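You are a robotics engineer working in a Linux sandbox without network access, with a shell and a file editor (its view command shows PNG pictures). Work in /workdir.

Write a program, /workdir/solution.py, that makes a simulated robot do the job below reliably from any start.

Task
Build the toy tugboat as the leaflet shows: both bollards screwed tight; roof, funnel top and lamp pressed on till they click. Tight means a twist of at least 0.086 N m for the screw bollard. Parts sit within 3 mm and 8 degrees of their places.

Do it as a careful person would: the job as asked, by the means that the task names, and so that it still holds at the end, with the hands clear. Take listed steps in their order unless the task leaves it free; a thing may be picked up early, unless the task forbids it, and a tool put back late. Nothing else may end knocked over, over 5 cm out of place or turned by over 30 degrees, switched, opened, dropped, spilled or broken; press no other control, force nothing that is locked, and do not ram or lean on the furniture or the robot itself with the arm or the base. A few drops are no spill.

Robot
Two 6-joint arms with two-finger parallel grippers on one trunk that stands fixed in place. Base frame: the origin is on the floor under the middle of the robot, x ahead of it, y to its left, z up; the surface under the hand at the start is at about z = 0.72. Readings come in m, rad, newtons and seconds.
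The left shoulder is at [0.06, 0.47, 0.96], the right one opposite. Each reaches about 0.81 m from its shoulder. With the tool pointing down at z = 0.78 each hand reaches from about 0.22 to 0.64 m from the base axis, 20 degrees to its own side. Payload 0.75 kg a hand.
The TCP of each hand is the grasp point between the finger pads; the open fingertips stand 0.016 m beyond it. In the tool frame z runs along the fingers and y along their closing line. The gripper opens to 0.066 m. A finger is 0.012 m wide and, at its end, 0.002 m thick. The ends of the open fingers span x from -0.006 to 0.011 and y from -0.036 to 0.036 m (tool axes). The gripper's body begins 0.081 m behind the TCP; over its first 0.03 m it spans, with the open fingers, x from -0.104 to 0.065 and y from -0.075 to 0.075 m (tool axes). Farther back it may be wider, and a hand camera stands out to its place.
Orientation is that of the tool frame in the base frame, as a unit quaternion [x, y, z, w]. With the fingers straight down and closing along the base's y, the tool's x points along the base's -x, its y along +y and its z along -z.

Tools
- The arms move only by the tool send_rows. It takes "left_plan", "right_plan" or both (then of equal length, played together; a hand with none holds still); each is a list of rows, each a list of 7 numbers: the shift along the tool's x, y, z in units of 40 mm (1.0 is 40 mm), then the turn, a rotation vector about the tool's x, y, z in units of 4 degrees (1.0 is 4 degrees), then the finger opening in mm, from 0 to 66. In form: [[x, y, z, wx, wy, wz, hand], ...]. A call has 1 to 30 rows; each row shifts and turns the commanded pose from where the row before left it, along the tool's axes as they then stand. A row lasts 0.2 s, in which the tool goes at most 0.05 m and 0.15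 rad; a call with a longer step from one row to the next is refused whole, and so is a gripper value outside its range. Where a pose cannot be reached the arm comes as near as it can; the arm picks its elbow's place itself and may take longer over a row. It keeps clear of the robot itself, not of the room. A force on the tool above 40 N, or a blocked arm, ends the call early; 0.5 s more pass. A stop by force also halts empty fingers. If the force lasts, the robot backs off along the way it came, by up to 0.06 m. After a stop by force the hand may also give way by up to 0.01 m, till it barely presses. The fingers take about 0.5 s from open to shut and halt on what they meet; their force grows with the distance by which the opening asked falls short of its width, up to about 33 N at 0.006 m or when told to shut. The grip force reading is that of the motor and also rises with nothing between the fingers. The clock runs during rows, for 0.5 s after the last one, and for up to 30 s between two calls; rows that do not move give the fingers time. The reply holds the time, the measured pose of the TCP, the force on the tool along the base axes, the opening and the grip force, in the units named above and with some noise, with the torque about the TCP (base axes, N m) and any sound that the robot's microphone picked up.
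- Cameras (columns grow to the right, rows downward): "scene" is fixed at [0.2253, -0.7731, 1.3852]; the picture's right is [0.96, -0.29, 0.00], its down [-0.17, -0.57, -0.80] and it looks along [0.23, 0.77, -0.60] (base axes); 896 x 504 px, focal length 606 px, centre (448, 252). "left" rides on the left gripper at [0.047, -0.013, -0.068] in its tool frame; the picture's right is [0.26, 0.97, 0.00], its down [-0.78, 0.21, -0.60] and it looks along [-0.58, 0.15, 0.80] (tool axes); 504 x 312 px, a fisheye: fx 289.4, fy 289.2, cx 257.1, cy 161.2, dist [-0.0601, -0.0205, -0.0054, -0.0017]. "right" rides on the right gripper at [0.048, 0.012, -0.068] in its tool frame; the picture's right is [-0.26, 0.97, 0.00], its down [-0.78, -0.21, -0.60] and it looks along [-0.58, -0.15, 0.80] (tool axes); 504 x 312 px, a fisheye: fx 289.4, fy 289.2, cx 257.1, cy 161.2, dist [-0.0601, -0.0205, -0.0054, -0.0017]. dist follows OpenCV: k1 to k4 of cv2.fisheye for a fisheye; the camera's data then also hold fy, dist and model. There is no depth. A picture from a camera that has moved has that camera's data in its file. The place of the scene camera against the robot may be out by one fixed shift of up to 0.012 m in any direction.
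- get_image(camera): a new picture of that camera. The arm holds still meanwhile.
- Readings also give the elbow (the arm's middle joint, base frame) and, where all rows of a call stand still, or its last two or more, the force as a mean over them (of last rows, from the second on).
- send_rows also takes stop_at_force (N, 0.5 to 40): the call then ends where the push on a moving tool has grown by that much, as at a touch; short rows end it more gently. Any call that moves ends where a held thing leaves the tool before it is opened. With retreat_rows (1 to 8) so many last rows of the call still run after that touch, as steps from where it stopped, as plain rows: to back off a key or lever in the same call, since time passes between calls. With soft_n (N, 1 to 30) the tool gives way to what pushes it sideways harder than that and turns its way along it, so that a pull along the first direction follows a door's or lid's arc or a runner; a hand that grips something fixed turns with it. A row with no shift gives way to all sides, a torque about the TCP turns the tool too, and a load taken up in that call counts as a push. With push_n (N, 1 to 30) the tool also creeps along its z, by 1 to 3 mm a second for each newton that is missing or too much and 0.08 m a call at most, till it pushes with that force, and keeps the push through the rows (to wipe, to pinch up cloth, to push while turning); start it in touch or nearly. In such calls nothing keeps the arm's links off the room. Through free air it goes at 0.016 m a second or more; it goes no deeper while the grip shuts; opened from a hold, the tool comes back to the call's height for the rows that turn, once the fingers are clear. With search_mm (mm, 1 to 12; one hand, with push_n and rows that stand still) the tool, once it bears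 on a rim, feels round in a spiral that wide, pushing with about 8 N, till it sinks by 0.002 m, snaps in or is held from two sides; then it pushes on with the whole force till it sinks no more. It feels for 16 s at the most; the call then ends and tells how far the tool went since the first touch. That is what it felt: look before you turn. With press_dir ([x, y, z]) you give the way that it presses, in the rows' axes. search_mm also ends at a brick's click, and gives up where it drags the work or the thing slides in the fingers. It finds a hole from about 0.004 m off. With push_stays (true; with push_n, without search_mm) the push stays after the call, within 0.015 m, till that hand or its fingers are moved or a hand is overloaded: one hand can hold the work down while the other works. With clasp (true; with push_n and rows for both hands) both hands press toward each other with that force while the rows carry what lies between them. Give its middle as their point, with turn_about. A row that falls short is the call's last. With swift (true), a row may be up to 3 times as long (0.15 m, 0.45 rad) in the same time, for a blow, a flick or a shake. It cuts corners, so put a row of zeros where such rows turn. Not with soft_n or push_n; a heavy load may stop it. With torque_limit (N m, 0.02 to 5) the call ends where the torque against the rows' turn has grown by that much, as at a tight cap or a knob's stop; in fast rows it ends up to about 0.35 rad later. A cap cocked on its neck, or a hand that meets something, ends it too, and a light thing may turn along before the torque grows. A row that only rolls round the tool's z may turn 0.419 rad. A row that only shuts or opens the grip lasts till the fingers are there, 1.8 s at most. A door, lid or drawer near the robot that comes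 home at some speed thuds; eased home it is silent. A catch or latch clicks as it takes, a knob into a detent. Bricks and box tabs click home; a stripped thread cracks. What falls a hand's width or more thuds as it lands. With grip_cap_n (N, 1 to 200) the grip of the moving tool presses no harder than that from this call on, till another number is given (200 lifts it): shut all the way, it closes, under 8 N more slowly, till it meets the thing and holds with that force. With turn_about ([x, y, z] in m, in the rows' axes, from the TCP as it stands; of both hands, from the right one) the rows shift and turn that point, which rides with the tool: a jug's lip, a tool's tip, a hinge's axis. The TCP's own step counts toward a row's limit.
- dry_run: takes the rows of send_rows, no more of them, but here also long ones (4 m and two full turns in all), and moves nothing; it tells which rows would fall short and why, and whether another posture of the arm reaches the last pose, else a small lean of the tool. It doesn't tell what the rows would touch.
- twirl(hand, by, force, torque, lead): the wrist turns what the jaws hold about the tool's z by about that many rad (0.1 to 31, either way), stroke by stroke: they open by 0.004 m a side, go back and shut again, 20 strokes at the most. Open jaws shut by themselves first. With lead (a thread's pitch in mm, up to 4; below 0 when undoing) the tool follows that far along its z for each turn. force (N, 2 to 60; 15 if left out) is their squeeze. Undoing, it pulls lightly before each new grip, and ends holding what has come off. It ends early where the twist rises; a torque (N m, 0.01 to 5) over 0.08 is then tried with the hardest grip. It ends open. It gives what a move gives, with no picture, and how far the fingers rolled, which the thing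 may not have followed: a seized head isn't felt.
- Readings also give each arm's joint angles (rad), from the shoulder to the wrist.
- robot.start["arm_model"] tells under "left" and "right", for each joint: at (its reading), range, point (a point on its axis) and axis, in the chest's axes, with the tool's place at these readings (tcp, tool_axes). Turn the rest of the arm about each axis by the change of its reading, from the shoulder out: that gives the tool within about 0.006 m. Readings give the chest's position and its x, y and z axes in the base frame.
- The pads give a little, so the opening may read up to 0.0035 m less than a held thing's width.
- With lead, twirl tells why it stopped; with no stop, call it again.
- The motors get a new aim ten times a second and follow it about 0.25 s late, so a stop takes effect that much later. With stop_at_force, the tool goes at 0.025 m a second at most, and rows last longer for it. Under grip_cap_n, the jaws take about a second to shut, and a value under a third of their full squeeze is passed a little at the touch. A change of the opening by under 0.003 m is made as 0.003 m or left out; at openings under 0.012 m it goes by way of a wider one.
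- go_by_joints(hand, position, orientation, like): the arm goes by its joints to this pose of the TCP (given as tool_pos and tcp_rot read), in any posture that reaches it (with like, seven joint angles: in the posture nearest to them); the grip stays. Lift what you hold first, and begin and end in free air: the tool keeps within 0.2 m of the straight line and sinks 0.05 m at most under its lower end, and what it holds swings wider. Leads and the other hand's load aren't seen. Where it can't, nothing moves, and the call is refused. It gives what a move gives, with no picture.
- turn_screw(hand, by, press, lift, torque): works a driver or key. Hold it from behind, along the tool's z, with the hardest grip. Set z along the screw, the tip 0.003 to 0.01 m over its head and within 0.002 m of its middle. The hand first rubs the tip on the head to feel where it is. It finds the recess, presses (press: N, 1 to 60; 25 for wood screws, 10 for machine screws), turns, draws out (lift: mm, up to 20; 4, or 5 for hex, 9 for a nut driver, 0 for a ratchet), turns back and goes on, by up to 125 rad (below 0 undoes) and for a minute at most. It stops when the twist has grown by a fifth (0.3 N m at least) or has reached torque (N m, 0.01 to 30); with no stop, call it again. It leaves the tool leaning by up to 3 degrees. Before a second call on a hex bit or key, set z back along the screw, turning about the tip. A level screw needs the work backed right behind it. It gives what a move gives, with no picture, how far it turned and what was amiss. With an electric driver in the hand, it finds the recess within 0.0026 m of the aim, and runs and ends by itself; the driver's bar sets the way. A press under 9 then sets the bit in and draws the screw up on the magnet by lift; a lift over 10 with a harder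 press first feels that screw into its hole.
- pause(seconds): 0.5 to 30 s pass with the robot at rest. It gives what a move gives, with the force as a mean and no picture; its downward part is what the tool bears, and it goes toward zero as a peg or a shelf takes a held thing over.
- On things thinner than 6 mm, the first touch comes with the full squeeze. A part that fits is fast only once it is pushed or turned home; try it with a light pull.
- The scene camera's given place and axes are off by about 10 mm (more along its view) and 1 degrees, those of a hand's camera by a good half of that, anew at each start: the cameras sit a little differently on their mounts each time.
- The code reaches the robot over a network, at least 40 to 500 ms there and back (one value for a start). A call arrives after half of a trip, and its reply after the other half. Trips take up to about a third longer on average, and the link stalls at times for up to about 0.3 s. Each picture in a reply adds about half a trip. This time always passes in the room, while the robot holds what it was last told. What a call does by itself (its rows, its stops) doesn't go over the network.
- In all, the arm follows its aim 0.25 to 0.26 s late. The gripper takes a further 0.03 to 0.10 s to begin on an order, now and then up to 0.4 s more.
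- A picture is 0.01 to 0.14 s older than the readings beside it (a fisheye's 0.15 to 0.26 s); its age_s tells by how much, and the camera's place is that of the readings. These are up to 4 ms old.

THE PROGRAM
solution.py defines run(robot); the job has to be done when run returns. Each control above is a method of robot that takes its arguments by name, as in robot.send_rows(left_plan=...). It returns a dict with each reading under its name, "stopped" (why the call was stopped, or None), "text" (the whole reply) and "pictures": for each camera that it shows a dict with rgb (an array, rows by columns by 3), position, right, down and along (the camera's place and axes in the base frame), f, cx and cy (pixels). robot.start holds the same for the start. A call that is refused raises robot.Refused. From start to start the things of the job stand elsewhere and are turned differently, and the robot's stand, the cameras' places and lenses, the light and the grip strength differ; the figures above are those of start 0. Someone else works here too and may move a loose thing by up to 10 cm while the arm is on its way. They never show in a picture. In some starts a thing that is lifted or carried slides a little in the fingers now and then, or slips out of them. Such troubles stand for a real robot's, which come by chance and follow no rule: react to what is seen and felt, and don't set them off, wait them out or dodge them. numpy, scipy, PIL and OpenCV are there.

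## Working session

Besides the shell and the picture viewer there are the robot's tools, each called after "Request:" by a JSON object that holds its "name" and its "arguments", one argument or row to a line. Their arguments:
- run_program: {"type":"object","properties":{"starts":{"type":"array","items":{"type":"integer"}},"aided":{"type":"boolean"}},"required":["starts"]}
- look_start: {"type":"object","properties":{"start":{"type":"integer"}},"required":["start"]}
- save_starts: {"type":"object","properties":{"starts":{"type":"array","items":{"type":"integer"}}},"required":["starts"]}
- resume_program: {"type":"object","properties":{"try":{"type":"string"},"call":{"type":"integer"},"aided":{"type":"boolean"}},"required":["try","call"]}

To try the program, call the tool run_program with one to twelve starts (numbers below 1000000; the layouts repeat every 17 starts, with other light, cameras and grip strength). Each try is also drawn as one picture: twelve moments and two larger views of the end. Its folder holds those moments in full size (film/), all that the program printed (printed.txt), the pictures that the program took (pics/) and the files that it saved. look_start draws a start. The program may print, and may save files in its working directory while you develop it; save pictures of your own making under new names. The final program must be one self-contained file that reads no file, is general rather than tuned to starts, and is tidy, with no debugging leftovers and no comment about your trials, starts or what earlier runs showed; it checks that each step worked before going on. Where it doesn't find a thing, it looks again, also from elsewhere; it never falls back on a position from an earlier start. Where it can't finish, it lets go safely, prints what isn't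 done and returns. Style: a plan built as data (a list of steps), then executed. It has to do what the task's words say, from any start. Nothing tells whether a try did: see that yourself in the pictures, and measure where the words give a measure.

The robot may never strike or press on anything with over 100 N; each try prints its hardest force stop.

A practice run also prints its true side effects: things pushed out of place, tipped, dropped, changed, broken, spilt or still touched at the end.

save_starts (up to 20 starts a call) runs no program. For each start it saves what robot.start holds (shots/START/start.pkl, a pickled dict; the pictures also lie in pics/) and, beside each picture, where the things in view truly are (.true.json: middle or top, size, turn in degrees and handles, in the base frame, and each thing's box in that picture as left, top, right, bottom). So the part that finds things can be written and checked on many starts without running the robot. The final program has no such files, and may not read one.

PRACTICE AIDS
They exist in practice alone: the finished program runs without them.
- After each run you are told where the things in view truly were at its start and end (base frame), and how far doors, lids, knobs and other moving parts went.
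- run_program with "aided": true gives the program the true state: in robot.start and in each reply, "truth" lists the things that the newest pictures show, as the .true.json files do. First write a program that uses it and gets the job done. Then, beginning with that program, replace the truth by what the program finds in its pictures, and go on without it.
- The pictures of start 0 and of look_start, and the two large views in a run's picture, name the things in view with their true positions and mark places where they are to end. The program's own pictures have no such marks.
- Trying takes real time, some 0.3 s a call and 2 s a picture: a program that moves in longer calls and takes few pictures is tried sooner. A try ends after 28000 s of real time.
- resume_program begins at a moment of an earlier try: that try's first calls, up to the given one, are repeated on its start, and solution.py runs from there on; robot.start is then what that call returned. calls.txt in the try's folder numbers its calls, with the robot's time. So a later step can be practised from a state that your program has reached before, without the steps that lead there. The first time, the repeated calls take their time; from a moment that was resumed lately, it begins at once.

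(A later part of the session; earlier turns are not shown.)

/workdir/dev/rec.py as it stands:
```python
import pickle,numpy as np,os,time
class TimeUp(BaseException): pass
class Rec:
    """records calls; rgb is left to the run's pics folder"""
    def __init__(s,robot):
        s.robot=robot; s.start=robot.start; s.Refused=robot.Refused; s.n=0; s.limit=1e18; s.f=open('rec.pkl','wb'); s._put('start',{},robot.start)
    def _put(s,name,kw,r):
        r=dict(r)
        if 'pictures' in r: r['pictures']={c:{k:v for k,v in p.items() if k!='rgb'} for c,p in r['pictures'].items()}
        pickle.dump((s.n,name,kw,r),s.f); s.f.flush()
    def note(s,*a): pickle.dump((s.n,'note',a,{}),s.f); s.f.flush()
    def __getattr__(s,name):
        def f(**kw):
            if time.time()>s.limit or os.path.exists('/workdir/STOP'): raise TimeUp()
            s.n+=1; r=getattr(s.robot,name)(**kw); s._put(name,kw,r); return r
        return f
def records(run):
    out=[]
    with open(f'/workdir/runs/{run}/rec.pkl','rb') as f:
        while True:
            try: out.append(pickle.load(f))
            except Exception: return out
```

```bash
cd /workdir; cat src/bench.py src/space.py
```

```text
from scene import *
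# ---------------------------------------------------------------- what stands on the table

ROUGH = np.array([30 * MM, 30 * MM, 10 * MM, 0.04, 0.04, 0.3])
NEARBY = FLAT * (0.2, 0.2, 1, 1, 1, 0.3)
DRIFT = np.array([1.2 * MM] * 3 + [0.006] * 3)
OVERVIEWS = ((0.29, -5, 66), (0.33, 5, 30), (0.33, 5, 10), (0.38, 14, 66))
SURVEY = ((-0.1, 0.05), (0.07, 0.07), (0.04, 0.25), (-0.15, 0.25))
BOARD_IN_HULL = frame((-0.018, -0.06, 0))
UNKNOWN = Part(Kind("unknown", Shape().box((0, 800), (-600, 600), (0, 90), "table")), frame((0.1, 0, BOARD_TOP)))
SURE, FAIR, LIKELY = 0.9, 0.78, 0.68
NOTHING = np.zeros((0, 3))


def overlap(one, other):
    """Whether the middle of either part lies within the other."""
    inside = [carry(inverse(a.pose), b.middle) for a, b in ((one, other), (other, one))]
    return any(((point > part.shape.low - 2 * MM) & (point < part.shape.high + 2 * MM)).all()
               for point, part in zip(inside, (one, other)) if part.shape.radius < 0.1)


def play(part):
    """How far a part may stand from where it is thought to be."""
    turn = 0.35 * MM / part.shape.radius
    if part.kind in (HULL, BOARD):
        return np.array([0.15 * MM] * 3 + [turn / 2] * 3)
    return np.array([0.5 * MM, 0.5 * MM, 0.3 * MM, turn, turn, turn]) * (1 if part.fitted else (1, 1, 0.7, 0.3, 0.3, 1))


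def suspects(layers, shots, known, kind, rest, count):
    """Places where parts of this kind may lie in this way, each with its merit."""
    on_end, found = abs(kind.rests[rest][2, 2]) > 0.9, []
    turns = (0, np.pi) if kind.repeats == 1 or not on_end else (0, QUARTER) if kind.repeats == 2 else (0,)
    for score, pose in layers.guesses(kind, rest, count + 6):
        if score < 0.1 or len(found) > count and sum(worth > SURE for worth, _ in found) >= count:
            break
        parts = [Part(kind, spun(pose, turn, carry(pose, kind.shape.middle))) for turn in turns]
        trials = [(merit(nearest(shots, part.middle, 5), known, part, NEARBY)[0], part) for part in parts]
        found.append(max(trials, key=lambda trial: trial[0]))
    return found


class Bench:
    """All that is known of the things on the table, and the moves that serve to look at them."""

    def __init__(self, link):
        self.arms, self.parts, self.missing = link.arms, [], list(KIT)
        self.hull, self.board, self.leads = None, None, []

    def loose(self, kind):
        return [part for part in self.parts if part.kind is kind and not part.fitted]

    def ground(self, *without, wary=False, coming=()):
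        """The free space; a wary one also keeps above anything that has not been found."""
        wall = self.hull.pose[:2, 3] + (0.14, 0.05) if self.hull else (0.6, 0)
        return Ground([part for part in self.parts if part not in without] + [UNKNOWN] * wary + list(coming), wall)

    def travel(self, arm, joints, ground, load=NOTHING):
        """Take an arm, with the points of its load, to some joint angles; the other one makes way first."""
        other = self.arms[arm is self.arms[0]]
        if np.abs(other.joints - other.rest).max() > 0.1:
            self.park(other)
        self.go(arm, joints, ground, load)

    def climb(self, arm):
        """Raise an empty hand over all that may stand on the table unseen."""
        short = BOARD_TOP + UNKNOWN.shape.high[2] + 0.015 - carry(arm.pose, hand_points(arm, arm.opening))[:, 2].min()
        if short > 0.01:
            self.go(arm, raised(arm, arm.joints, arm.pose[2, 3] + short), self.ground())

    def park(self, arm):
        if self.missing:
            self.climb(arm)
        self.go(arm, arm.rest, self.ground(wary=bool(self.missing)))

    def go(self, arm, joints, ground, load=NOTHING):
        arm.trim = np.eye(4)
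        stops = [arm.joints] + route(arm, ground, joints, np.concatenate([hand_points(arm, arm.opening), load]))
        if len(stops) > 1:
            arm.get_in_step()
            arm.follow(np.concatenate([arm.path_to(a, b) for a, b in zip(stops, stops[1:])]), settle=2)

    def look(self, arm, *doubtful, spread=DRIFT, host=None):
        """Take a picture, and correct the arm's reading by the parts in it that are not in doubt.

        The places of the boat and of the `host` are corrected too, and a loose part that is plainly not there counts as lost."""
        shot, poses = Shot(arm, arm.photograph()), {part: part.pose for part in self.parts}
        boat = [part for part in self.parts if part.fitted and part is not self.board]
        plays = {part: play(part) for part in self.parts if part not in doubtful}
        shares, motion = register(shot, self.parts, plays, boat, spread, (8, 4, 2))
        shot.shares = {part: share for part, (share, count) in shares.items() if count >= 40}
        shot.moved = step_of(inverse(motion @ poses[host]) @ host.pose) if host else None  #DEV
        for part, pose in poses.items():
            part.pose = part.pose if part is host else motion @ pose if part in boat else pose
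        shot.moved = shot.moved, 'boat', step_of(inverse(self.board.pose @ inverse(BOARD_IN_HULL)) @ self.hull.pose)[[0, 1, 5]] / (MM, MM, np.pi / 180)  #DEV
        arm.trim = shot.camera @ inverse(arm.mount) @ inverse(arm.pose) @ arm.trim
        shot.quality = np.median(list(shot.shares.values()) or [0])  #DEV
        if np.median(list(shot.shares.values()) or [0]) > 0.45:
            for part, share in shot.shares.items():
                if share < 0.2 and not part.fitted and agreement([shot], around(self.parts, part), part) < 0.12:
                    note('  audit', part.kind.name, share, shot)  #DEV
                    self.lose(part)
        return shot

    def visit(self, arm, target, distances):
        """Bring the camera before a spot from several sides in turn."""
        ground, eyes = self.ground(wary=True), []
        self.climb(arm)
        for distance in distances:
            for further in (0.0, 0.04, 0.08, 0.13):
                joints = viewpoint(arm, ground, target, distance + further, eyes)
                if joints is not None:
                    self.travel(arm, joints, ground)
                    eyes.append((arm.pose @ arm.mount)[:3, 3])
                    yield
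                    break

    def overview(self, arm, aside=0.0):
        shots = []
        for x, tilt, opening in OVERVIEWS:
            pose = frame((x, (aside - 0.03) * arm.mirror, 1.04), tool_turn(0, np.radians(tilt)))
            if not shots or np.abs(arm.joints_at(pose) - arm.joints).max() > 0.05:
                self.travel(arm, arm.joints_at(pose), self.ground(wary=True))
            arm.set_grip(opening * MM)
            shots.append(Shot(arm, arm.photograph()))
        return shots

    def find_big(self, kind, shots, layers):
        """Find the hull or the deck in pictures that do not yet agree with each other."""
        pose, trials = layers.guesses(kind, 0, 1)[0][1], []
        for turn in (0, np.pi):
            parts = [Part(kind, spun(pose, turn, pose[:3, 3])) for _ in shots]
            scores = [np.prod(fit([shot], [part], [part], ROUGH, (20, 14, 10, 6, 3, 2))) for shot, part in zip(shots, parts)]
            trials.append((sum(scores), parts[np.argmax(scores)].pose))
        pose = max(trials, key=lambda trial: trial[0])[1]
        return Part(kind, frame((*pose[:2, 3], BOARD_TOP), rot_z(heading(pose))))

    def get_bearings(self, arm):
        """Calibrate an arm on the hull and the deck, from another place if they do not show well."""
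        for aside in (0.0, -0.08, 0.06):
            arm.base, arm.zero = arm.shoulder.copy(), np.zeros(6)
            shots, parts = self.overview(arm, aside), self.parts
            if find_mount(arm, shots) < 0.5:
                continue
            if not parts:
                layers = Layers(shots, [], (0.1, -0.4), (0.75, 0.4), 4 * MM, BOARD_TOP)
                parts = [self.find_big(kind, shots, layers) for kind in (HULL, DECK_PLATE)]
            for shot in shots:
                align(shot, parts)
            if np.median(calibrate(shots, parts, [] if self.parts else parts, (20, 14, 10, 7, 5, 3))) > 0.45:
                self.parts, self.hull, self.hull.fitted = parts, parts[0], True
                return shots
        raise Setback("the hull and the deck do not show")

    def survey(self):
        """Look the whole table over with both hands, calibrating them on the way, and find the parts."""
        self.parts, self.missing, self.hull, everything = [], list(KIT), None, []
        for arm in self.arms:
            shots = self.get_bearings(arm)
            for count, (ahead, aside) in enumerate(SURVEY):
                for _ in self.visit(arm, self.hull.pose[:3, 3] + (ahead, 0.015 - aside * arm.mirror, 0.01), (0.28, 0.22)):
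                    shots.append(Shot(arm, arm.photograph()))
                    if count < 2:
                        align(shots[-1], self.parts)
                        calibrate(shots, self.parts, [], (10, 5))
            everything += shots
        calibrate(everything, self.parts, self.parts, (8, 5, 3))
        self.board = Part(BOARD, self.hull.pose @ BOARD_IN_HULL)
        self.board.fitted = True
        self.parts.append(self.board)
        middle = self.hull.pose[:2, 3]
        for usual in (True, False):
            doubtful = self.search(everything, middle - (0.3, 0.42), middle + (0.2, 0.45), SURE, usual)
        self.quality = calibrate(everything, self.parts, self.parts, (5, 3, 2))
        self.check(doubtful)
        self.seek(everywhere=True)

    def search(self, shots, low, high, least, usual=False):
        """Find missing parts in pictures of a patch of the table, lying as they usually do or in any way; gives the doubtful finds."""
        if not self.missing or not shots:
            return []
        layers, doubtful = Layers(shots, self.parts, low, high, 2 * MM), []
        found = [suspect for kind in dict.fromkeys(self.missing) for rest in range(len(kind.rests))
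                 if not usual or rest == (kind is LAMP)
                 for suspect in suspects(layers, shots, self.parts, kind, rest, self.missing.count(kind))]
        for worth, part in sorted(found, key=lambda suspect: -suspect[0]):
            if worth > LIKELY - 0.15 and part.kind in self.missing and not any(overlap(part, other) for other in self.parts + doubtful):
                if worth > least:
                    part.merit = worth  #DEV
                    note('  found', part.kind.name, worth, part.middle / MM, np.degrees(lean(part.pose)))  #DEV
                    self.add(part)
                else:
                    note('  doubtful', part.kind.name, worth, part.middle / MM, np.degrees(lean(part.pose)))  #DEV
                    doubtful.append(part)
        return doubtful

    def search_round(self, spot, reach, distances, least):
        arms = self.arms[::1 if spot[1] < 0 else -1]
        for arm in arms:
            shots = [self.look(arm) for _ in self.visit(arm, spot, distances)]
            note('  seek', spot / MM, [kind.name for kind in self.missing], *shots)  #DEV
            if len(shots) > 1:
                return self.search(shots, spot[:2] - reach, spot[:2] + reach, least)
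        return []

    def check(self, doubtful):
        """Take a close look at the likeliest of some doubtful finds."""
        for part in doubtful[:3]:
            if part.kind in self.missing:
                self.search_round(part.middle, part.shape.radius + 0.04, (0.2, 0.18, 0.18), FAIR)

    def seek(self, everywhere=False):
        """Look for the missing parts where they were last seen, and then, if asked, all over the table."""
        spots = [self.hull.pose[:3, 3] + (x, y, 0.01) for y in (0.1, -0.08, 0.29, -0.27) for x in (-0.13, 0.07)] * everywhere
        while self.missing and (self.leads or spots):
            self.check(self.search_round((self.leads or spots).pop(0), 0.15, (0.28, 0.24, 0.22), SURE))
        self.leads = []

    def add(self, part):
        self.missing.remove(part.kind)
        self.parts.append(part)

    def lose(self, part, spot=None):
        """Forget where a part is, and note where to look for it first."""
        self.parts.remove(part)
        self.missing.append(part.kind)
        self.leads.append(np.append((part.middle if spot is None else spot)[:2], BOARD_TOP + 0.015))
from parts import *
# ---------------------------------------------------------------- free space

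GAZE = unit([0.0, -0.33, 1.0])
MARGINS = ((0, 0.2), (1, 0.4), (2, 0.6), (4, 0.8), (7, 0.8), (12, 12.0))
AMPLE = len(MARGINS)
STAND_FRONT, STAND_TOP = 0.183, 0.84
HAND_BOXES = (((-28, 28), (-79, 79), (-115, -78)), ((-110, -20), (-29, 29), (-140, -84)),
              ((20, 70), (-5, 31), (-112, -62)), ((-35, 35), (-35, 35), (-230, -115)))
KNUCKLE = ((-30, 29), (6, 30), (-81, -37))
FINGER_POINTS, KNUCKLE_POINTS = FINGERS[1].skin(3 * MM), Shape().box(*KNUCKLE, "finger").done().skin(9 * MM)
FINGER_POINTS = FINGER_POINTS[FINGER_POINTS[:, 2] > -0.04]
PALM_POINTS = np.concatenate([Shape().box(*box, "finger").done().skin(10 * MM) for box in HAND_BOXES])


def paired(points, opening):
    one = points + (0, opening / 2, 0)
    return np.concatenate([one, one * (1, -1, 1)])


def palm_points(arm, opening):
    return np.concatenate([PALM_POINTS * (1, arm.mirror, 1), paired(KNUCKLE_POINTS, opening)])


def hand_points(arm, opening):
    return np.concatenate([palm_points(arm, opening), paired(FINGER_POINTS, opening)])


def lifted(poses, by):
    return poses + frame(UP * by) - np.eye(4)


def height_map(parts, corner, cells, cell, floor):
    top = np.full(cells, floor, np.float32)
    faces = [carry(part.pose, part.shape.vertices)[part.shape.quads[part.shape.normals @ part.pose[2, :3] > 0.02]] for part in parts]
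    for face in sorted((face for some in faces for face in some), key=lambda face: face[:, 2].max()):
        cv2.fillConvexPoly(top, np.round((face[:, :2] - corner)[:, ::-1] / cell * 16).astype(np.int32), float(face[:, 2].max()), shift=4)
    return top


class Ground:
    """Height maps of all that stands on the table, each with a wider margin than the one before."""

    def __init__(self, parts, back_wall=(1, 0), floor=TABLE_TOP, corner=(0.1, -0.6), size=(800, 1200)):
        self.corner, self.size, self.floor = np.array(corner), np.array(size), floor
        top = height_map(parts, self.corner, size, MM, floor)
        beyond = corner[0] + np.arange(size[0]) * MM - back_wall[0]
        behind = np.abs(corner[1] + np.arange(size[1]) * MM - back_wall[1]) < 0.3
        top = np.maximum(top, floor + np.clip(1.75 * beyond, 0, 0.33)[:, None] * behind).astype(np.float32)
        if floor == TABLE_TOP:
            top[:int((STAND_FRONT - corner[0]) / MM)] = STAND_TOP
        maps, grown = [], 0
        for across, above in MARGINS:
            top = cv2.dilate(top, cv2.getStructuringElement(cv2.MORPH_ELLIPSE, (2 * (across - grown) + 1,) * 2))
            maps.append((top + np.float32(above * MM - floor)).astype(np.float16))
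            grown = across
        self.maps = np.stack(maps, -1).reshape(-1, AMPLE)

    def cells(self, points):
        cell = np.clip(((points[..., :2] - self.corner) / MM + 0.5).astype(int), 0, self.size - 1)
        return cell[..., 0] * self.size[1] + cell[..., 1]

    def room(self, poses, points):
        """For each pose, how many of the margins the points keep; 0 is a collision."""
        kept = np.zeros(len(poses), int)
        for start in range(0, len(poses), 100):
            some = poses[start:start + 100]
            placed = points @ some[:, :3, :3].transpose(0, 2, 1) + (some[:, None, :3, 3] - UP * self.floor)
            cells, kept[start:start + 100] = self.cells(placed), AMPLE
            pose, point = np.nonzero(self.maps[cells, -1] > placed[..., 2])
            np.minimum.at(kept, start + pose, (self.maps[cells[pose, point]] <= placed[pose, point, 2:]).sum(1))
        return kept

    def hides(self, target, eyes):
        """Whether something stands between a point and each of the eyes."""
        line = target + unit(eyes - target)[:, None] * np.arange(0.025, 0.12, 0.003)[:, None]
        return (self.maps[self.cells(line), 2] > line[..., 2] - self.floor).any(1)


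def raised(arm, joints, height):
    """The joints that hold the tool at a height, drawn toward the shoulder as far as the reach demands."""
    pose = arm.pose_at(joints)
    lift, inward = max(height - pose[2, 3], 0), unit((arm.base[:3, 3] - pose[:3, 3]) * (1, 1, 0))
    for ease, back in ((ease, back) for ease in (1, 0.7, 0.4, 0) for back in np.arange(0, 0.6 * lift + MM, 0.005)):
        turn = rot_of(vector_of(tool_turn(heading(pose) + np.pi, 0) @ pose[:3, :3].T) * (1 - ease))
        high = frame(pose[:3, 3] + UP * lift + inward * back, turn @ pose[:3, :3])
        if arm.reaches(high) and np.abs(arm.joints_at(high) - joints).max() < 1.5:
            return arm.joints_at(high)
    return joints


def route(arm, ground, goal, points):
    """The lowest series of joint angles that takes the points, which ride with the tool, clear to the goal."""
    start, best = arm.joints, None
    ends = [arm.pose_at(start), arm.pose_at(goal)]
    tight = ground.room(np.array(ends), points)
    for lift in (None, 0.0, 0.025, 0.05, 0.08, 0.12, 0.17, 0.23):
        stops = [start, goal]
        if lift is not None:
            stops[1:1] = [raised(arm, joints, max(end[2, 3] for end in ends) + lift) for joints in stops]
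        poses = np.array([arm.pose_at(joints) for a, b in zip(stops, stops[1:])
                          for joints in np.linspace(a, b, int(np.abs(b - a).max() / 0.025) + 2)])
        due = np.full(len(poses), AMPLE)
        for end, room in zip(ends, tight):
            if room < AMPLE:
                due = np.minimum(due, room + np.linalg.norm(poses[:, :3, 3] - end[:3, 3], axis=1) // 0.012)
        short = np.maximum(due - ground.room(poses, points), 0).max()
        if best is None or short < best[0]:
            best = short, stops
        if short == 0:
            break
    if best[0] > 2:
        raise Setback(f"the {arm.side} arm has no free way")
    stops = best[1]
    return [stop for before, stop in zip(stops, stops[1:]) if np.abs(stop - before).max() > 1e-3]


def viewpoint(arm, ground, target, distance, taken=(), slant=0.45):
    """Joint angles from which the hand's camera sees a point well, and from another side than the eyes in `taken`."""
    ahead, poses = arm.bearing(target), []
    for yaw, tilt in ((ahead + yaw, tilt) for yaw in np.radians(range(-150, 151, 15)) for tilt in np.radians(range(-40, 41, 10))):
        turn = tool_turn(yaw, tilt)
        poses.append(frame(target - turn @ carry(arm.mount, GAZE * distance), turn))
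    poses = np.array(poses)
    poses = poses[arm.reaches(poses)]
    poses = poses[ground.room(lifted(poses, -0.015), hand_points(arm, WIDE_OPEN)) == AMPLE]
    if not len(poses):
        return None
    eyes, joints = (poses @ arm.mount)[:, :3, 3], arm.joints_at(poses)
    sights = unit(eyes - target)
    cost = 4 * (np.arccos(sights[:, 2]) - slant) ** 2 + 0.25 * np.abs(joints - arm.joints).max(1) + 3 * ground.hides(target, eyes)
    cost += 0.3 * np.maximum(0.6 - joints[:, [2, 4]], 0).sum(1) / 0.3 + 0.1 * np.abs(joints[:, 5])
    for eye in taken:
        cost += 1.5 * np.exp(-0.5 * (np.linalg.norm(sights - unit(eye - target), axis=1) / 0.35) ** 2)
    return joints[cost.argmin()]
```

```bash
cd /workdir; cat src/scene.py
```

```text
from space import *
# ---------------------------------------------------------------- what the cameras tell

FLAT = np.array([30 * MM, 30 * MM, 1e-6, 1e-6, 1e-6, 1.0])
SLACK = np.array([0.35 * MM] * 3 + [0.002] * 3)
IN_CRADLE = np.array([1 * MM, 1 * MM, 1e-6, 1e-6, 1e-6, 0.008])
ARM_SPREAD = np.array([0.01] * 3 + [0.03] * 3 + [0.001] + [0.03] * 5)
KNUCKLES = {side: Shape().box((-32, 29), sorted((side * 9, side * 45)), (-81, -39), "finger").done() for side in (-1, 1)}


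class Shot:
    """A picture with the joint angles at which it was taken."""

    def __init__(self, arm, picture):
        self.arm, self.picture, self.joints, self.opening = arm, picture, arm.joints.copy(), arm.opening
        self.slack, self.masks = np.eye(4), None
        self.slack = inverse(self.camera) @ arm.trim @ self.camera
        board = picture.board_colour()
        arm.board_colour = arm.board_colour if board is None else board
        picture.sort_hues(arm.board_colour)

    @property
    def camera(self):
        return self.arm.base @ linkage(self.joints + self.arm.zero)[2] @ self.arm.mount @ self.slack

    def hand(self, shapes=FINGERS):
        tool = self.camera @ inverse(self.arm.mount)
        return [(shape, tool @ frame((0, side * self.opening / 2, 0))) for side, shape in shapes.items()]

    def sketch(self, bodies):
        """The distance and the hue of the bodies at every third pixel."""
        cells = np.stack(np.meshgrid(*(np.arange(1, size, 3) for size in self.picture.size)), -1)
        depth, _, _, hue = render(self.camera, bodies, self.picture.rays(cells.reshape(-1, 2)))
        return depth.reshape(cells.shape[:2]), hue.reshape(cells.shape[:2])

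    def guard(self, held=False):
        """The pixels that the hand may cover; a held part is seen up to the very fingers."""
        if self.masks is None:
            masks = [np.isfinite(self.sketch(self.hand(shapes))[0]).repeat(3, 0).repeat(3, 1) for shapes in (KNUCKLES, FINGERS)]
            self.masks = [cv2.dilate(mask.astype(np.uint8), np.ones((9, 9))) > 0 for mask in (masks[0] | masks[1], masks[0])]
        return self.masks[held]

    def shows(self, point):
        seen = carry(inverse(self.camera), point)
        pixel = self.picture.project(seen)
        return seen[2] > 0 and self.picture.holds(pixel, 8) and not self.guard()[int(pixel[1]), int(pixel[0])]

    def edges(self, parts, wanted, reach, spacing=3.0, held=False):
        bodies = [(part.shape, part.pose) for part in parts] + self.hand()
        found = expected_edges(self.picture, self.camera, bodies, [parts.index(part) for part in wanted], spacing, self.guard(held))
        return [(part, match_edges(self.picture, edges, reach)) for part, edges in zip(wanted, found) if len(edges.depth)]


def in_frame(terms, pose, target):
    """Turn derivatives by a motion in the frame `pose` into those by a motion in the frame `target`."""
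    local = inverse(target) @ pose
    shift = terms[:, :3] @ local[:3, :3].T
    return np.hstack([shift, terms[:, 3:] @ local[:3, :3].T + cross(local[:3, 3], shift)])


def find_mount(arm, shots):
    """Work out how the camera sits on the hand from the outlines of the fingers."""
    shifts = (np.array(list(np.ndindex(15, 15, 19))) - (7, 7, 9)) * (2, 2, 2.5) * MM
    score, arm.mount = np.zeros(len(shifts)), arm.nominal_mount

    def outlines(shot):
        fingers = [(shape, frame((0, side * shot.opening / 2, 0))) for side, shape in FINGERS.items()]
        found = expected_edges(shot.picture, arm.mount, fingers, (0, 1), 3.0)
        return [(inverse(arm.mount) @ pose, edges.only(edges.border)) for (_, pose), edges in zip(fingers, found)]

    for shot in shots:
        grey = np.log(shot.picture.soft.max(2) + 5)
        bright = cv2.GaussianBlur(np.clip(grey, *np.percentile(grey, (20, 50))), (0, 0), 1.5)
        for _, edges in outlines(shot):
            edges = edges.only((edges.points[:, 2] > -0.025) & (np.arange(len(edges.depth)) % 2 == 0))
            for way in (-1, 1):
                points = shot.picture.rays(edges.pixels + way * 6 * edges.normals) * edges.depth[:, None]
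                cell = np.clip(shot.picture.project(points - shifts[:, None]).astype(int), 0, shot.picture.size - 1)
                score += way * bright[cell[..., 1], cell[..., 0]] @ np.sign(edges.step[:, 0])
    arm.mount = arm.nominal_mount @ frame(shifts[score.argmax()])
    prior = np.diag(np.repeat([0.01, 0.015], 3) ** -2.0)
    for reach in (12, 8, 6, 4, 3, 2, 2):
        normal, pull, fits = prior.copy(), prior @ step_of(inverse(arm.nominal_mount) @ arm.mount), []
        for shot in shots:
            for local, edges in outlines(shot):
                miss, slope, weight = edge_terms(shot.picture, local, match_edges(shot.picture, edges, reach), max(0.6, 0.35 * reach))
                slope = -in_frame(slope, local, np.eye(4))
                normal, pull = normal + slope.T @ (slope * weight[:, None]), pull + slope.T @ (weight * miss)
                fits.extend((np.abs(miss) < 0.8) & (weight > 0))
        arm.mount = arm.mount @ nudge(-np.linalg.solve(normal, pull))
    return np.mean(fits)


def calibrate(shots, parts, loose, reaches):
    """Adjust the arms, the pictures and the loose parts together till the parts' edges fit all pictures."""
    arms = list(dict.fromkeys(shot.arm for shot in shots))
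    places, size = {}, 0
    for thing, count in [(arm, 12) for arm in arms] + [(thing, 6) for thing in shots + loose]:
        places[thing], size = np.arange(size, size + count), size + count
    for reach in reaches:
        found = [(shot, part, edges) for shot in shots for part, edges in shot.edges(parts, parts, reach, 4.0 + reach / 4)]
        for scale in (max(0.8, 0.6 * reach), max(0.6, 0.3 * reach)):
            spread, pull = np.zeros(size), np.zeros(size)
            for arm in arms:
                spread[places[arm]], pull[places[arm]] = ARM_SPREAD, np.append(step_of(inverse(arm.shoulder) @ arm.base), arm.zero)
            for shot in shots:
                spread[places[shot]], pull[places[shot]] = SLACK * max(1, reach / 6), step_of(shot.slack)
            for part in loose:
                spread[places[part]] = FLAT * (0.2, 0.2, 1, 1, 1, 0.2)
            normal, pull, chains, fits = np.diag(spread ** -2), pull / spread ** 2, {}, {shot: [0] for shot in shots}
            for shot in shots:
                axes, pivots, _ = linkage(shot.joints + shot.arm.zero)
                joints = np.hstack([cross(pivots, axes), axes])
                chains[shot] = shot.camera, np.vstack([np.eye(6), joints]).T
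            for shot, part, edges in found:
                camera, chain = chains[shot]
                miss, slope, weight = edge_terms(shot.picture, inverse(camera) @ part.pose, edges, scale)
                terms = [-in_frame(slope, part.pose, shot.arm.base) @ chain, -in_frame(slope, part.pose, camera)]
                index = [places[shot.arm], places[shot]]
                if part in loose:
                    terms.append(in_frame(slope, part.pose, frame(part.pose[:3, 3])))
                    index.append(places[part])
                terms, index, weight = np.hstack(terms), np.concatenate(index), weight / max(1, reach / 3) ** 2
                normal[np.ix_(index, index)] += terms.T @ (terms * weight[:, None])
                pull[index] += terms.T @ (weight * miss)
                fits[shot].extend((np.abs(miss) < 0.8) & (weight > 0))
            step = -np.linalg.solve(normal, pull)
            for arm in arms:
                arm.base, arm.zero = arm.base @ nudge(step[places[arm][:6]]), arm.zero + step[places[arm][6:]]
            for shot in shots:
                shot.slack = shot.slack @ nudge(step[places[shot]])
            for part in loose:
                part.pose = frame(part.pose[:3, 3] + step[places[part][:3]], rot_of(step[places[part][3:]]) @ part.pose[:3, :3])
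    return np.array([np.mean(fits[shot]) for shot in shots])


def fit(shots, parts, moving, spread, reaches, about=None, held=False):
    """Move some parts as one body till their edges fit the pictures; gives the share of edges that do, and their number."""
    about = frame(moving[0].middle) if about is None else about
    first, total, fits = [part.pose for part in moving], np.zeros(6), []
    for reach in reaches:
        found = [(shot, shot.camera, part, edges) for shot in shots for part, edges in shot.edges(parts, moving, reach, 2.0, held)]
        for scale in (max(0.8, 0.6 * reach), max(0.7, 0.4 * reach), max(0.6, 0.25 * reach)):
            normal, pull, fits = np.diag(spread ** -2.0), total / spread ** 2, []
            doubt = max(1, reach / 2) * max(1, sum(len(entry[3].depth) for entry in found) / 300)
            for shot, camera, part, edges in found:
                miss, slope, weight = edge_terms(shot.picture, inverse(camera) @ part.pose, edges, scale)
                slope, weight = in_frame(slope, part.pose, shifted(about, about[:3, :3] @ total[:3])), weight / doubt
                normal, pull = normal + slope.T @ (slope * weight[:, None]), pull + slope.T @ (weight * miss)
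                fits.extend((np.abs(miss) < 0.9) & (weight > 0))
            total = total - np.linalg.solve(normal, pull)
            for part, pose in zip(moving, first):
                part.pose = about @ nudge(total) @ inverse(about) @ pose
    return np.sum(fits) / (len(fits) + 5), len(fits)


def register(shot, parts, plays, boat, spread, reaches):
    """Move the camera of a picture, the parts of the boat as one, and each known part within its play, till their edges fit.

    Gives for each part that shows the share of its edges that fit and their number, and the motion of the boat."""
    known, slack, keel = list(plays), shot.slack, frame(boat[0].middle)
    first, middles = [part.pose for part in known], [frame(part.middle) for part in known]
    spreads = np.concatenate([spread, IN_CRADLE, *plays.values()])
    total, shares = np.zeros(len(spreads)), {}
    for reach in reaches:
        found, shares = shot.edges(parts, known, reach, 2.0), {}
        for scale in (max(0.8, 0.6 * reach), max(0.7, 0.4 * reach), max(0.6, 0.25 * reach)):
            firm = spreads ** -2.0 * np.where(np.arange(len(spreads)) < 12, 1, max(1, reach / 3) ** 2)
            normal, pull, camera = np.diag(firm), total * firm, shot.camera
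            for part, edges in found:
                miss, slope, weight = edge_terms(shot.picture, inverse(camera) @ part.pose, edges, scale)
                terms = np.hstack([-in_frame(slope, part.pose, camera), in_frame(slope, part.pose, keel) * (part in boat),
                                   in_frame(slope, part.pose, frame(part.middle))])
                index = np.append(np.arange(12), np.arange(12, 18) + 6 * known.index(part))
                shares[part] = np.mean((np.abs(miss) < 0.9) & (weight > 0)), len(miss)
                weight = weight / max(1, reach / 2) / (1 + len(miss) / 150)
                normal[np.ix_(index, index)] += terms.T @ (terms * weight[:, None])
                pull[index] += terms.T @ (weight * miss)
            total = total - np.linalg.solve(normal, pull)
            shot.slack, motion = slack @ nudge(total[:6]), keel @ nudge(total[6:12]) @ inverse(keel)
            for part, pose, middle, step in zip(known, first, middles, total.reshape(-1, 6)[2:]):
                part.pose = (motion if part in boat else np.eye(4)) @ middle @ nudge(step) @ inverse(middle) @ pose
    return shares, motion


def align(shot, parts):
    """Turn the camera of a picture till the colours of known parts roughly fall where they show."""
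    _, hue = shot.sketch([(part.shape, part.pose) for part in parts])
    hue = np.where(cv2.dilate((hue >= 0).astype(np.uint8), np.ones((13, 13))) > 0, np.maximum(hue, HUE_OF["teal"]), -1)
    row, column = np.nonzero((hue >= 0) & ~shot.guard()[1::3, 1::3])
    row, column = (index[::len(index) // 1200 + 1] for index in (row, column))
    if len(row) < 200:
        return
    rays, best = shot.picture.rays(np.column_stack([column, row]) * 3 + 1), np.zeros(3)
    for step, count in ((0.03, 9), (0.01, 7)):
        turns = best + (np.array(list(np.ndindex(count, count, count))) - count // 2) * step
        pixels = shot.picture.project(rays @ Rotation.from_rotvec(turns).as_matrix())
        cell = np.clip(pixels.astype(int), 0, shot.picture.size - 1)
        odds = shot.picture.odds[cell[..., 1] // 2, cell[..., 0] // 2, hue[row, column]]
        seen = shot.picture.holds(pixels) & ~shot.guard()[cell[..., 1], cell[..., 0]]
        best = turns[((odds * seen).sum(1) / (seen.sum(1) + 30) - 300 * (turns ** 2).sum(1)).argmax()]
    shot.slack = shot.slack @ frame(rot=rot_of(best))


class Layers:
    """What the pictures show at a few heights over a patch of the table, leaving out the parts that are known."""

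    LEVELS = np.array([4, 11, 19, 32]) * MM
    patterns = {}

    def __init__(self, shots, parts, low, high, cell, floor=TABLE_TOP):
        self.low, self.cell = np.array(low), cell
        cells = tuple(((np.array(high) - low) / cell).astype(int))
        self.floor = height_map(parts, self.low, cells, cell, floor)
        flat = self.low + np.stack(np.meshgrid(*map(np.arange, cells), indexing="ij"), -1) * cell
        points = np.concatenate([np.dstack([flat, self.floor + level]).reshape(-1, 3) for level in self.LEVELS]).astype(np.float32)
        total, weight = np.zeros((len(points), len(HUES)), np.float32), np.zeros((len(points), 1), np.float32)
        for shot in shots:
            seen = carry(inverse(shot.camera).astype(np.float32), points)
            reach = np.linalg.norm(seen, axis=1)
            index = np.flatnonzero((seen[:, 2] > 0.55 * reach) & (reach < 0.55))
            pixels = shot.picture.project(seen[index])
            inside = shot.picture.holds(pixels)
            index, pixels = index[inside], pixels[inside]
            column, row = (pixels + 0.5).astype(int).T
            depth, hue = shot.sketch([(part.shape, part.pose) for part in parts])
            known = cv2.dilate((hue[..., None] == np.arange(len(HUES))).astype(np.uint8), np.ones((3, 3)))
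            known[..., HUE_OF["teal"]] = 0
            known[..., HUE_OF["steel"]] = known[..., HUE_OF["white"]] = known[..., HUE_OF["steel"]] | known[..., HUE_OF["white"]]
            share = ((depth[row // 3, column // 3] > reach[index]) & ~shot.guard()[row, column]) * (0.2 / reach[index]) ** 3
            total[index] += shot.picture.hues(pixels) * (1 - known[row // 3, column // 3]) * (share[:, None] / 255).astype(np.float32)
            weight[index, 0] += share
        self.odds = ((total @ ALIKE + 0.02 * 0.3) / (weight + 0.02)).reshape(len(self.LEVELS), *cells, -1)

    def pattern(self, kind, rest):
        """How a part shows in the layers when it is seen from all round: a zero-mean mask for each level and hue."""
        key = kind, rest, self.cell
        if key not in self.patterns:
            corners = carry(kind.rests[rest], kind.shape.vertices)
            middle = (corners.min(0) + corners.max(0)) / 2 * (1, 1, 0)
            pose, half = shifted(kind.rests[rest], -middle), int((np.hypot(*(corners - middle).T[:2]).max() + 0.01) / self.cell)
            flat = (np.array(list(np.ndindex(2 * half + 1, 2 * half + 1))) - half) * self.cell
            masks = {}
            for k, height in enumerate(self.LEVELS[self.LEVELS < max(corners[:, 2].max() + MM, 0.005)]):
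                points, shares = np.column_stack([flat, np.full(len(flat), height)]), np.zeros((len(flat), len(HUES)))
                for eye in [0.25 * UP] + [rot_z(turn * np.pi / 4) @ (0.13, 0, 0.22) for turn in range(8)]:
                    hue = render(frame(eye), [(kind.shape, pose)], unit(points - eye))[3]
                    shares += (hue[:, None] == np.arange(len(HUES))) / 9
                for hue in np.flatnonzero(shares.max(0) > 0.3):
                    mask = shares[:, hue].reshape(2 * half + 1, -1).astype(np.float32)
                    near = cv2.dilate((shares.sum(1) > 0.4).reshape(mask.shape).astype(np.uint8),
                                      cv2.getStructuringElement(cv2.MORPH_ELLIPSE, (2 * int(0.008 / self.cell) + 1,) * 2)) > 0
                    masks[k, hue] = (mask - mask[near].mean()) * near
            scale = sum((mask ** 2).sum() for mask in masks.values())
            self.patterns[key] = pose, {which: mask / scale for which, mask in masks.items()}, half
        return self.patterns[key]

    def guesses(self, kind, rest, count):
        """The likeliest poses of a part that lies in a given way, with their scores."""
        pose, masks, half = self.pattern(kind, rest)
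        on_end = abs(kind.rests[rest][2, 2]) > 0.9
        period = 360 // kind.repeats if on_end else 360
        yaws = np.arange(0, period, 15 if half * self.cell < 0.05 else 7.5 if half * self.cell < 0.1 else 5)
        best, which = np.full(self.floor.shape, -1, np.float32), np.zeros(self.floor.shape)
        for yaw in yaws:
            spin = cv2.getRotationMatrix2D((half, half), yaw, 1)
            score = sum(cv2.filter2D(self.odds[level, ..., hue], -1, cv2.warpAffine(mask, spin, mask.shape))
                        for (level, hue), mask in masks.items())
            which[score > best], best = yaw, np.maximum(best, score)
        best *= np.where(self.floor > TABLE_TOP + MM, 1, 0.7)
        found = []
        for _ in range(count):
            cell = np.unravel_index(best.argmax(), best.shape)
            around = tuple(slice(max(k - half // 2, 0), k + half // 2 + 1) for k in cell)
            place = (*(self.low + np.array(cell) * self.cell), np.percentile(self.floor[around], 60))
            found.append((float(best[cell]), frame(place, rot_z(np.radians(which[cell]))) @ pose))
            best[around] = -1
        return found


def nearest(shots, point, count):
    return sorted((shot for shot in shots if shot.shows(point)), key=lambda shot: np.linalg.norm(shot.camera[:3, 3] - point))[:count]


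def around(parts, part):
    """The parts that may hide or back a part, and the part itself."""
    return [other for other in parts if other is not part and
            np.linalg.norm(other.middle - part.middle) < other.shape.radius + part.shape.radius + 0.08] + [part]


def agreement(shots, parts, part):
    """How well the pictures show the part's colours where it should show."""
    odds, bodies = [], [(other.shape, other.pose) for other in parts]
    for shot in shots:
        corners = shot.picture.project(carry(inverse(shot.camera) @ part.pose, part.shape.vertices))
        low, high = np.maximum(corners.min(0), 0), np.minimum(corners.max(0), shot.picture.size - 1)
        pixels = low + np.array(list(np.ndindex(22, 22))) / 21 * np.maximum(high - low, 0)
        pixels = pixels[shot.picture.holds(pixels)]
        _, owner, _, hue = render(shot.camera, bodies + shot.hand(), shot.picture.rays(pixels))
        mine = (owner == parts.index(part)) & (hue >= 0)
        shown = shot.picture.hues(pixels[mine]) @ ALIKE / 255
        odds.extend(shown[np.arange(mine.sum()), hue[mine]])
    return np.sum(odds) / (len(odds) + 10)


def merit(shots, parts, part, spread, reaches=(8, 5, 3, 2)):
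    """Fit a part to the pictures; gives how well it then suits them, and how many of its edge points should show."""
    company = around(parts, part)
    share, count = fit(shots, company, [part], spread, reaches)
    return share + 0.5 * agreement(shots, company, part), count
```

```bash
cd /workdir; cat src/vis.py; cat dev/harness.py
```

```text
from geo import *
# ---------------------------------------------------------------- pictures

class Picture:
    """One picture of a hand camera with its fisheye lens."""

    def __init__(self, data):
        self.soft = cv2.GaussianBlur(data["rgb"].astype(np.float32), (0, 0), 0.6)
        self.size = np.array(self.soft.shape[1::-1])
        self.odds = None
        self.focal = np.array([data["f"], data["fy"]])
        self.centre = np.array([data["cx"], data["cy"]])
        self.dist = np.array(data["dist"])
        self.given = frame(data["position"], Rotation.from_matrix(
            np.column_stack([data["right"], data["down"], data["along"]])).as_matrix())
        self.angles = np.linspace(0, 1.35, 600)
        self.bent = self._bend(self.angles)

    def _bend(self, angle):
        k, square = self.dist, angle * angle
        return angle * (1 + square * (k[0] + square * (k[1] + square * (k[2] + square * k[3]))))

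    def project(self, points):
        """Pixels of points given in the camera's frame."""
        off_axis = np.maximum(np.hypot(points[..., 0], points[..., 1]), 1e-9)
        angle = np.arctan2(off_axis, points[..., 2])
        bent = np.where(angle < 1.3, self._bend(np.minimum(angle, 1.3)), angle)
        return self.centre + self.focal * points[..., :2] * (bent / off_axis)[..., None]

    def rays(self, pixels):
        flat = (np.asarray(pixels, float) - self.centre) / self.focal
        bent = np.maximum(np.linalg.norm(flat, axis=-1), 1e-9)
        angle = np.interp(bent, self.bent, self.angles)
        return np.concatenate([flat * (np.sin(angle) / bent)[..., None], np.cos(angle)[..., None]], -1)

    def holds(self, pixels, margin=2.0):
        framed = ((pixels >= margin) & (pixels <= self.size - 1 - margin)).all(-1)
        return framed & (np.linalg.norm((pixels - self.centre) / self.focal, axis=-1) < 0.93)

    def colours(self, pixels):
        pixels = np.asarray(pixels, np.float32)
        flat = pixels.reshape(-1, 2)
        padded = np.zeros((-(-len(flat) // 256) * 256 + 256, 2), np.float32)
        padded[:len(flat)] = flat
        found = cv2.remap(self.soft, padded.reshape(-1, 256, 2), None, cv2.INTER_CUBIC, borderMode=cv2.BORDER_REPLICATE)
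        return found.reshape(-1, 3)[:len(flat)].reshape(pixels.shape[:-1] + (3,))

    def board_colour(self):
        """The colour in which the board shows, or None if too little of it does."""
        pixels = self.soft[::3, ::3].reshape(-1, 3)
        tint = np.log(pixels[:, ::2] + 8) - np.log(pixels[:, 1:2] + 8)
        board = (tint[:, 0] < -0.14) & (np.abs(tint[:, 1]) < 0.16) & (pixels[:, 1] > 50)
        if board.mean() < 0.02:
            return None
        board = (np.abs(tint - np.median(tint[board], 0)).max(1) < 0.07) & (pixels[:, 1] > 50)
        return np.median(pixels[board], 0)

    def sort_hues(self, board):
        """Work out for every other pixel how likely each paint is."""
        logs = np.log(cv2.resize(self.soft, None, fx=0.5, fy=0.5, interpolation=cv2.INTER_AREA) * (PAINTS["teal"] / board) + 8)
        features = np.stack([logs.mean(2), logs[..., 0] - logs[..., 1], logs[..., 2] - logs[..., 1]], -1)[:, :, None]
        table = np.array(list(HUES.values()), np.float32)
        distance = (((features.astype(np.float32) - table[:, 0::2]) / table[:, 1::2]) ** 2).sum(3)
        odds = (1 + distance / 8) ** -5.5 / table[:, 1::2].prod(1) ** 0.5
        self.odds = (255 * odds / (odds.sum(2, keepdims=True) + 0.02)).astype(np.uint8)

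    def hues(self, pixels):
        cell = np.clip((pixels + 0.5) / 2, 0, self.size // 2 - 1).astype(int)
        return self.odds[cell[..., 1], cell[..., 0]]


def render(camera, bodies, rays):
    """Depth, body index, shaded colour and hue that a camera would see along its rays; bodies are (shape, pose)."""
    depth, owner, hue = np.full(len(rays), np.inf), np.full(len(rays), -1), np.full(len(rays), -1)
    colour = np.tile(np.array(PAINTS["table"], np.float32), (len(rays), 1))
    for index, (shape, pose) in enumerate(bodies):
        local = inverse(pose) @ camera
        reach, face = shape.cast(local[:3, 3], rays @ local[:3, :3].T)
        nearer = np.flatnonzero(reach < depth)
        upward = shape.normals[face[nearer]] @ pose[2, :3]
        mirrors = (shape.paints[face[nearer]] == HUE_OF["steel"]) & (upward < 0.5)
        depth[nearer], owner[nearer], hue[nearer] = reach[nearer], index, np.where(mirrors, -1, shape.paints[face[nearer]])
        colour[nearer] = shape.colours[face[nearer]] * np.where(mirrors, 0.36, 0.72 + 0.28 * upward)[:, None]
    return depth, owner, colour, hue


class Edges:
    """Points on the visible edges of one body in one picture, and where the picture shows them."""

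    def __init__(self, **fields):
        self.__dict__.update(fields)

    def only(self, keep):
        return Edges(**{k: v[keep] if isinstance(v, np.ndarray) else v for k, v in self.__dict__.items()})


def expected_edges(picture, camera, bodies, wanted, spacing=4.0, guard=None):
    """For each wanted body, its edges that should show, with the colour step expected across them."""
    found = []
    for index in wanted:
        shape, pose = bodies[index]
        local = inverse(camera) @ pose
        edge, fraction = shape.outline(inverse(local)[:3, 3], spacing / picture.focal[0])
        points, tangents = shape.on_edges(edge, fraction)
        seen = carry(local, points)
        pixels = picture.project(seen)
        along = unit(picture.project(carry(local, points + tangents * 1e-4)) - pixels)
        edges = Edges(body=index, edge=edge, fraction=fraction, points=points, pixels=pixels,
                      normals=along[:, ::-1] * (1, -1), depth=np.linalg.norm(seen, axis=1))
        keep = picture.holds(pixels, 3.0) & (seen[:, 2] > 0)
        if guard is not None:
            cell = np.clip(np.round(pixels).astype(int), 0, picture.size - 1)
            keep &= ~guard[cell[:, 1], cell[:, 0]]
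        found.append(edges.only(keep))
    if not found:
        return []
    probes = np.concatenate([e.pixels[:, None] + e.normals[:, None] * np.array([-1.3, -0.25, 0.25, 1.3])[:, None]
                             for e in found])
    depth, owner, colour, _ = render(camera, bodies, picture.rays(probes.reshape(-1, 2)))
    depth, owner, colour = depth.reshape(-1, 4), owner.reshape(-1, 4), colour.reshape(-1, 4, 3)
    start = 0
    for k, edges in enumerate(found):
        part = slice(start, start + len(edges.depth))
        start = part.stop
        beyond, mine = depth[part] - edges.depth[:, None], owner[part] == edges.body
        slack = 0.0008 + 0.012 * edges.depth[:, None]
        touching = (mine & (np.abs(beyond) < 2 * slack))[:, 1:3].any(1)
        open_view = (beyond[:, 1:3].max(1) > -0.5 * slack[:, 0]) & ((beyond > -slack) | mine).all(1)
        gap = np.clip(np.minimum(beyond[:, 2], 1) - np.minimum(beyond[:, 1], 1), -0.008, 0.008) / 0.008
        gap = np.where(np.abs(gap) > 0.3, gap, 0)[:, None]
        before, after = colour[part, 0] * (1 + 0.2 * np.minimum(gap, 0)), colour[part, 3] * (1 - 0.2 * np.maximum(gap, 0))
        edges.step, edges.border = after - before, mine[:, 0] != mine[:, 3]
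        plain = (np.abs(colour[part, 0] - colour[part, 1]).max(1) < 25) & (np.abs(colour[part, 2] - colour[part, 3]).max(1) < 25)
        edges.plain = plain
        found[k] = edges.only(touching & open_view & (np.linalg.norm(edges.step, axis=1) > 14))
    return found


def match_edges(picture, edges, reach):
    """Search across each expected edge for the colour step that suits it best."""
    steps = np.arange(-reach - 1.0, reach + 1.01, 0.5)
    lines = edges.pixels[:, None] + edges.normals[:, None] * steps[:, None]
    side = edges.normals[:, None, ::-1] * (1, -1)
    profile = (picture.colours(lines - side) + picture.colours(lines) + picture.colours(lines + side)) / 3
    slope = profile[:, 2:] - profile[:, :-2]
    steps = steps[1:-1]
    way = unit(edges.step)[:, None]
    rise = (slope * way).sum(2)
    stray = np.linalg.norm(slope - rise[..., None] * way, axis=2)
    peak = np.zeros_like(rise, bool)
    peak[:, 1:-1] = (rise[:, 1:-1] >= rise[:, :-2]) & (rise[:, 1:-1] > rise[:, 2:])
    due = np.linalg.norm(edges.step, axis=1)[:, None] * 0.3
    merit = np.minimum(rise - 0.5 * stray, due + 0.2 * rise) * np.exp(-0.5 * (steps / (0.8 * reach)) ** 2)
    merit = np.where(peak & picture.holds(lines[:, 1:-1], 1.0), merit, -1)
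    best = np.clip(merit.argmax(1), 1, len(steps) - 2)
    row = np.arange(len(best))
    low, top, high = rise[row, best - 1], rise[row, best], rise[row, best + 1]
    offset = steps[best] + 0.25 * np.clip((low - high) / np.minimum(low - 2 * top + high, -1e-6), -1, 1)
    edges.offset = offset
    edges.target = edges.pixels + edges.normals * offset[:, None]
    edges.weight = np.where((merit[row, best] > 0) & (top > np.maximum(2.0, 0.2 * due[:, 0])), top ** 2 / (top ** 2 + 64), 0)
    edges.weight *= np.where(edges.plain, 1, 0.4)
    return edges


def edge_terms(picture, local, edges, scale):
    """Residuals in pixels, their derivatives by a small motion of the body in its own frame, and robust weights."""
    seen = carry(local, edges.points)
    pixels = picture.project(seen)
    miss = ((pixels - edges.target) * edges.normals).sum(1)
    slope = np.stack([((picture.project(seen + 1e-6 * axis) - pixels) * edges.normals).sum(1) / 1e-6
                      for axis in local[:3, :3].T], 1)
    weight = edges.weight / (1 + (miss / scale) ** 2) ** 2
    return miss, np.hstack([slope, cross(edges.points, slope)]), weight
"""dev harness: logging, overlays and state pickles"""
import sys; sys.path[:0]=['/workdir/src','/workdir/dev','/workdir']
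import job as jobmod,pickle,time,os,traceback
from job import *
from rec import Rec,TimeUp
from draw import overlay
np.set_printoptions(linewidth=250,suppress=True,legacy='1.25',precision=2)
U=np.array([MM]*3+[np.pi/180]*3)
KINDS={k.name:k for k in KIT+[HULL,DECK_PLATE,BOARD]}
class H: job=None; robot=None; base=0; log=None
def fmt(x):
    if isinstance(x,Shot):
        n=H.robot.n+H.base; B=H.job.bench
        cv2.imwrite(f'o{n:04d}.jpg',overlay(x.picture,x.camera,[(p.shape,p.pose) for p in B.parts]+x.hand(),reach=2,spacing=3.0)); 
        pickle.dump(dict(side=x.arm.side,camera=x.camera,mount=x.arm.mount,opening=x.opening,parts=[(p.kind.name,p.pose) for p in B.parts]),open(f'o{n:04d}.pkl','wb'))
        return f'o{n:04d}'
    if isinstance(x,np.ndarray): return '['+' '.join(f'{v:.1f}' for v in (x/U if x.shape==(6,) else x.ravel()))+']'
    if isinstance(x,list): return '['+','.join(fmt(v) for v in x)+']'
    if isinstance(x,tuple): return '/'.join(fmt(v) for v in x)
    if isinstance(x,(float,np.floating)): return f'{x:.2f}'
    return str(x)
def note(*a):
    H.log and H.log.write(f'{H.robot.n+H.base:4d} '+' '.join(fmt(x) for x in a)+'\n'); H.log and H.log.flush()
for m in list(sys.modules.values()):
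    if getattr(m,'__file__',None) and '/workdir/src' in m.__file__: m.note=note
def save(job,tag):
    B=job.bench; P=B.parts; ix=lambda p:None if p is None else P.index(p); n=H.robot.n+H.base
    st=dict(n=n,arms=[{k:v for k,v in a.__dict__.items() if k!='link'} for a in B.arms],parts=[(p.kind.name,p.pose,p.fitted) for p in P],missing=[k.name for k in B.missing],
        hull=ix(B.hull),board=ix(B.board),leads=B.leads,done={k:ix(p) for k,p in job.fitted.items() if p in P},hand={k:v for k,v in job.hand.__dict__.items() if k not in('bench','arm','part')},arm=job.hand.arm and job.hand.arm.side,part=ix(job.hand.part))
    pickle.dump(st,open(f'state{n:04d}.pkl','wb')); note('== saved',tag)
def restore(job,path):
    st=pickle.load(open(path,'rb')); B=job.bench; H.base=st['n']
    for a,d in zip(B.arms,st['arms']): a.__dict__.update(d)
    B.parts=[Part(KINDS[k],p) for k,p,f in st['parts']]
    for p,x in zip(B.parts,st['parts']): p.fitted=x[2]
    g=lambda i:None if i is None else B.parts[i]
    B.missing=[KINDS[k] for k in st['missing']]; B.hull,B.board=g(st['hull']),g(st['board']); B.leads=st.get('leads',[]); job.fitted={k:g(i) for k,i in st['done'].items()}
    job.hand.__dict__.update(st['hand']); job.hand.part=g(st['part']); job.hand.arm=st['arm'] and [a for a in B.arms if a.side==st['arm']][0]
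def begin(robot,state=None):
    H.robot=Rec(robot); H.log=open('log.txt','w'); H.job=job=Job(H.robot)
    if state: restore(job,state)
    open('base','w').write(str(H.base))
    return job
def dev_run(robot,skip=(),limit=100,state=None,until=None):
    """the real job, but a failed step does not end it"""
    job=begin(robot,state); H.robot.limit=time.time()+limit*60; t0=time.time()
    STEPS[:]=[s for s in STEPS if not any(k in s.name for k in skip)]
    if until: del STEPS[[s.name for s in STEPS].index(until)+1:]
    real=job.persist; bad=[]
    def persist(name,action,*a):
        if state and name in('survey','clearing the way'): return
        if a and a[0].host not in job.fitted or name in bad: return
        if name=='inspection': STEPS[:]=[s for s in STEPS if s.name in job.fitted]
        try: real(name,action,*a)
        except Exception as e:
            note('!!!! FAILED',name,str(e) if isinstance(e,Setback) else traceback.format_exc()); print('FAILED',name,repr(e)[:200]); bad.append(name)
            if name=='survey' or len(bad)>4: raise TimeUp()
            try: job.hand.recover()
            except Exception: note('!!!! recover',traceback.format_exc()); raise TimeUp()
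        note('time',name,round(job.link.reply['clock']),'real',round(time.time()-t0),'cpu',round(time.process_time())); save(job,name)
    job.persist=persist
    try: job.build(); persist('winding up',job.wind_up)
    except TimeUp: print('TIME UP')
    print('undone',[s.name for s in job.undone],'astray',[s.name for s in job.astray])
```

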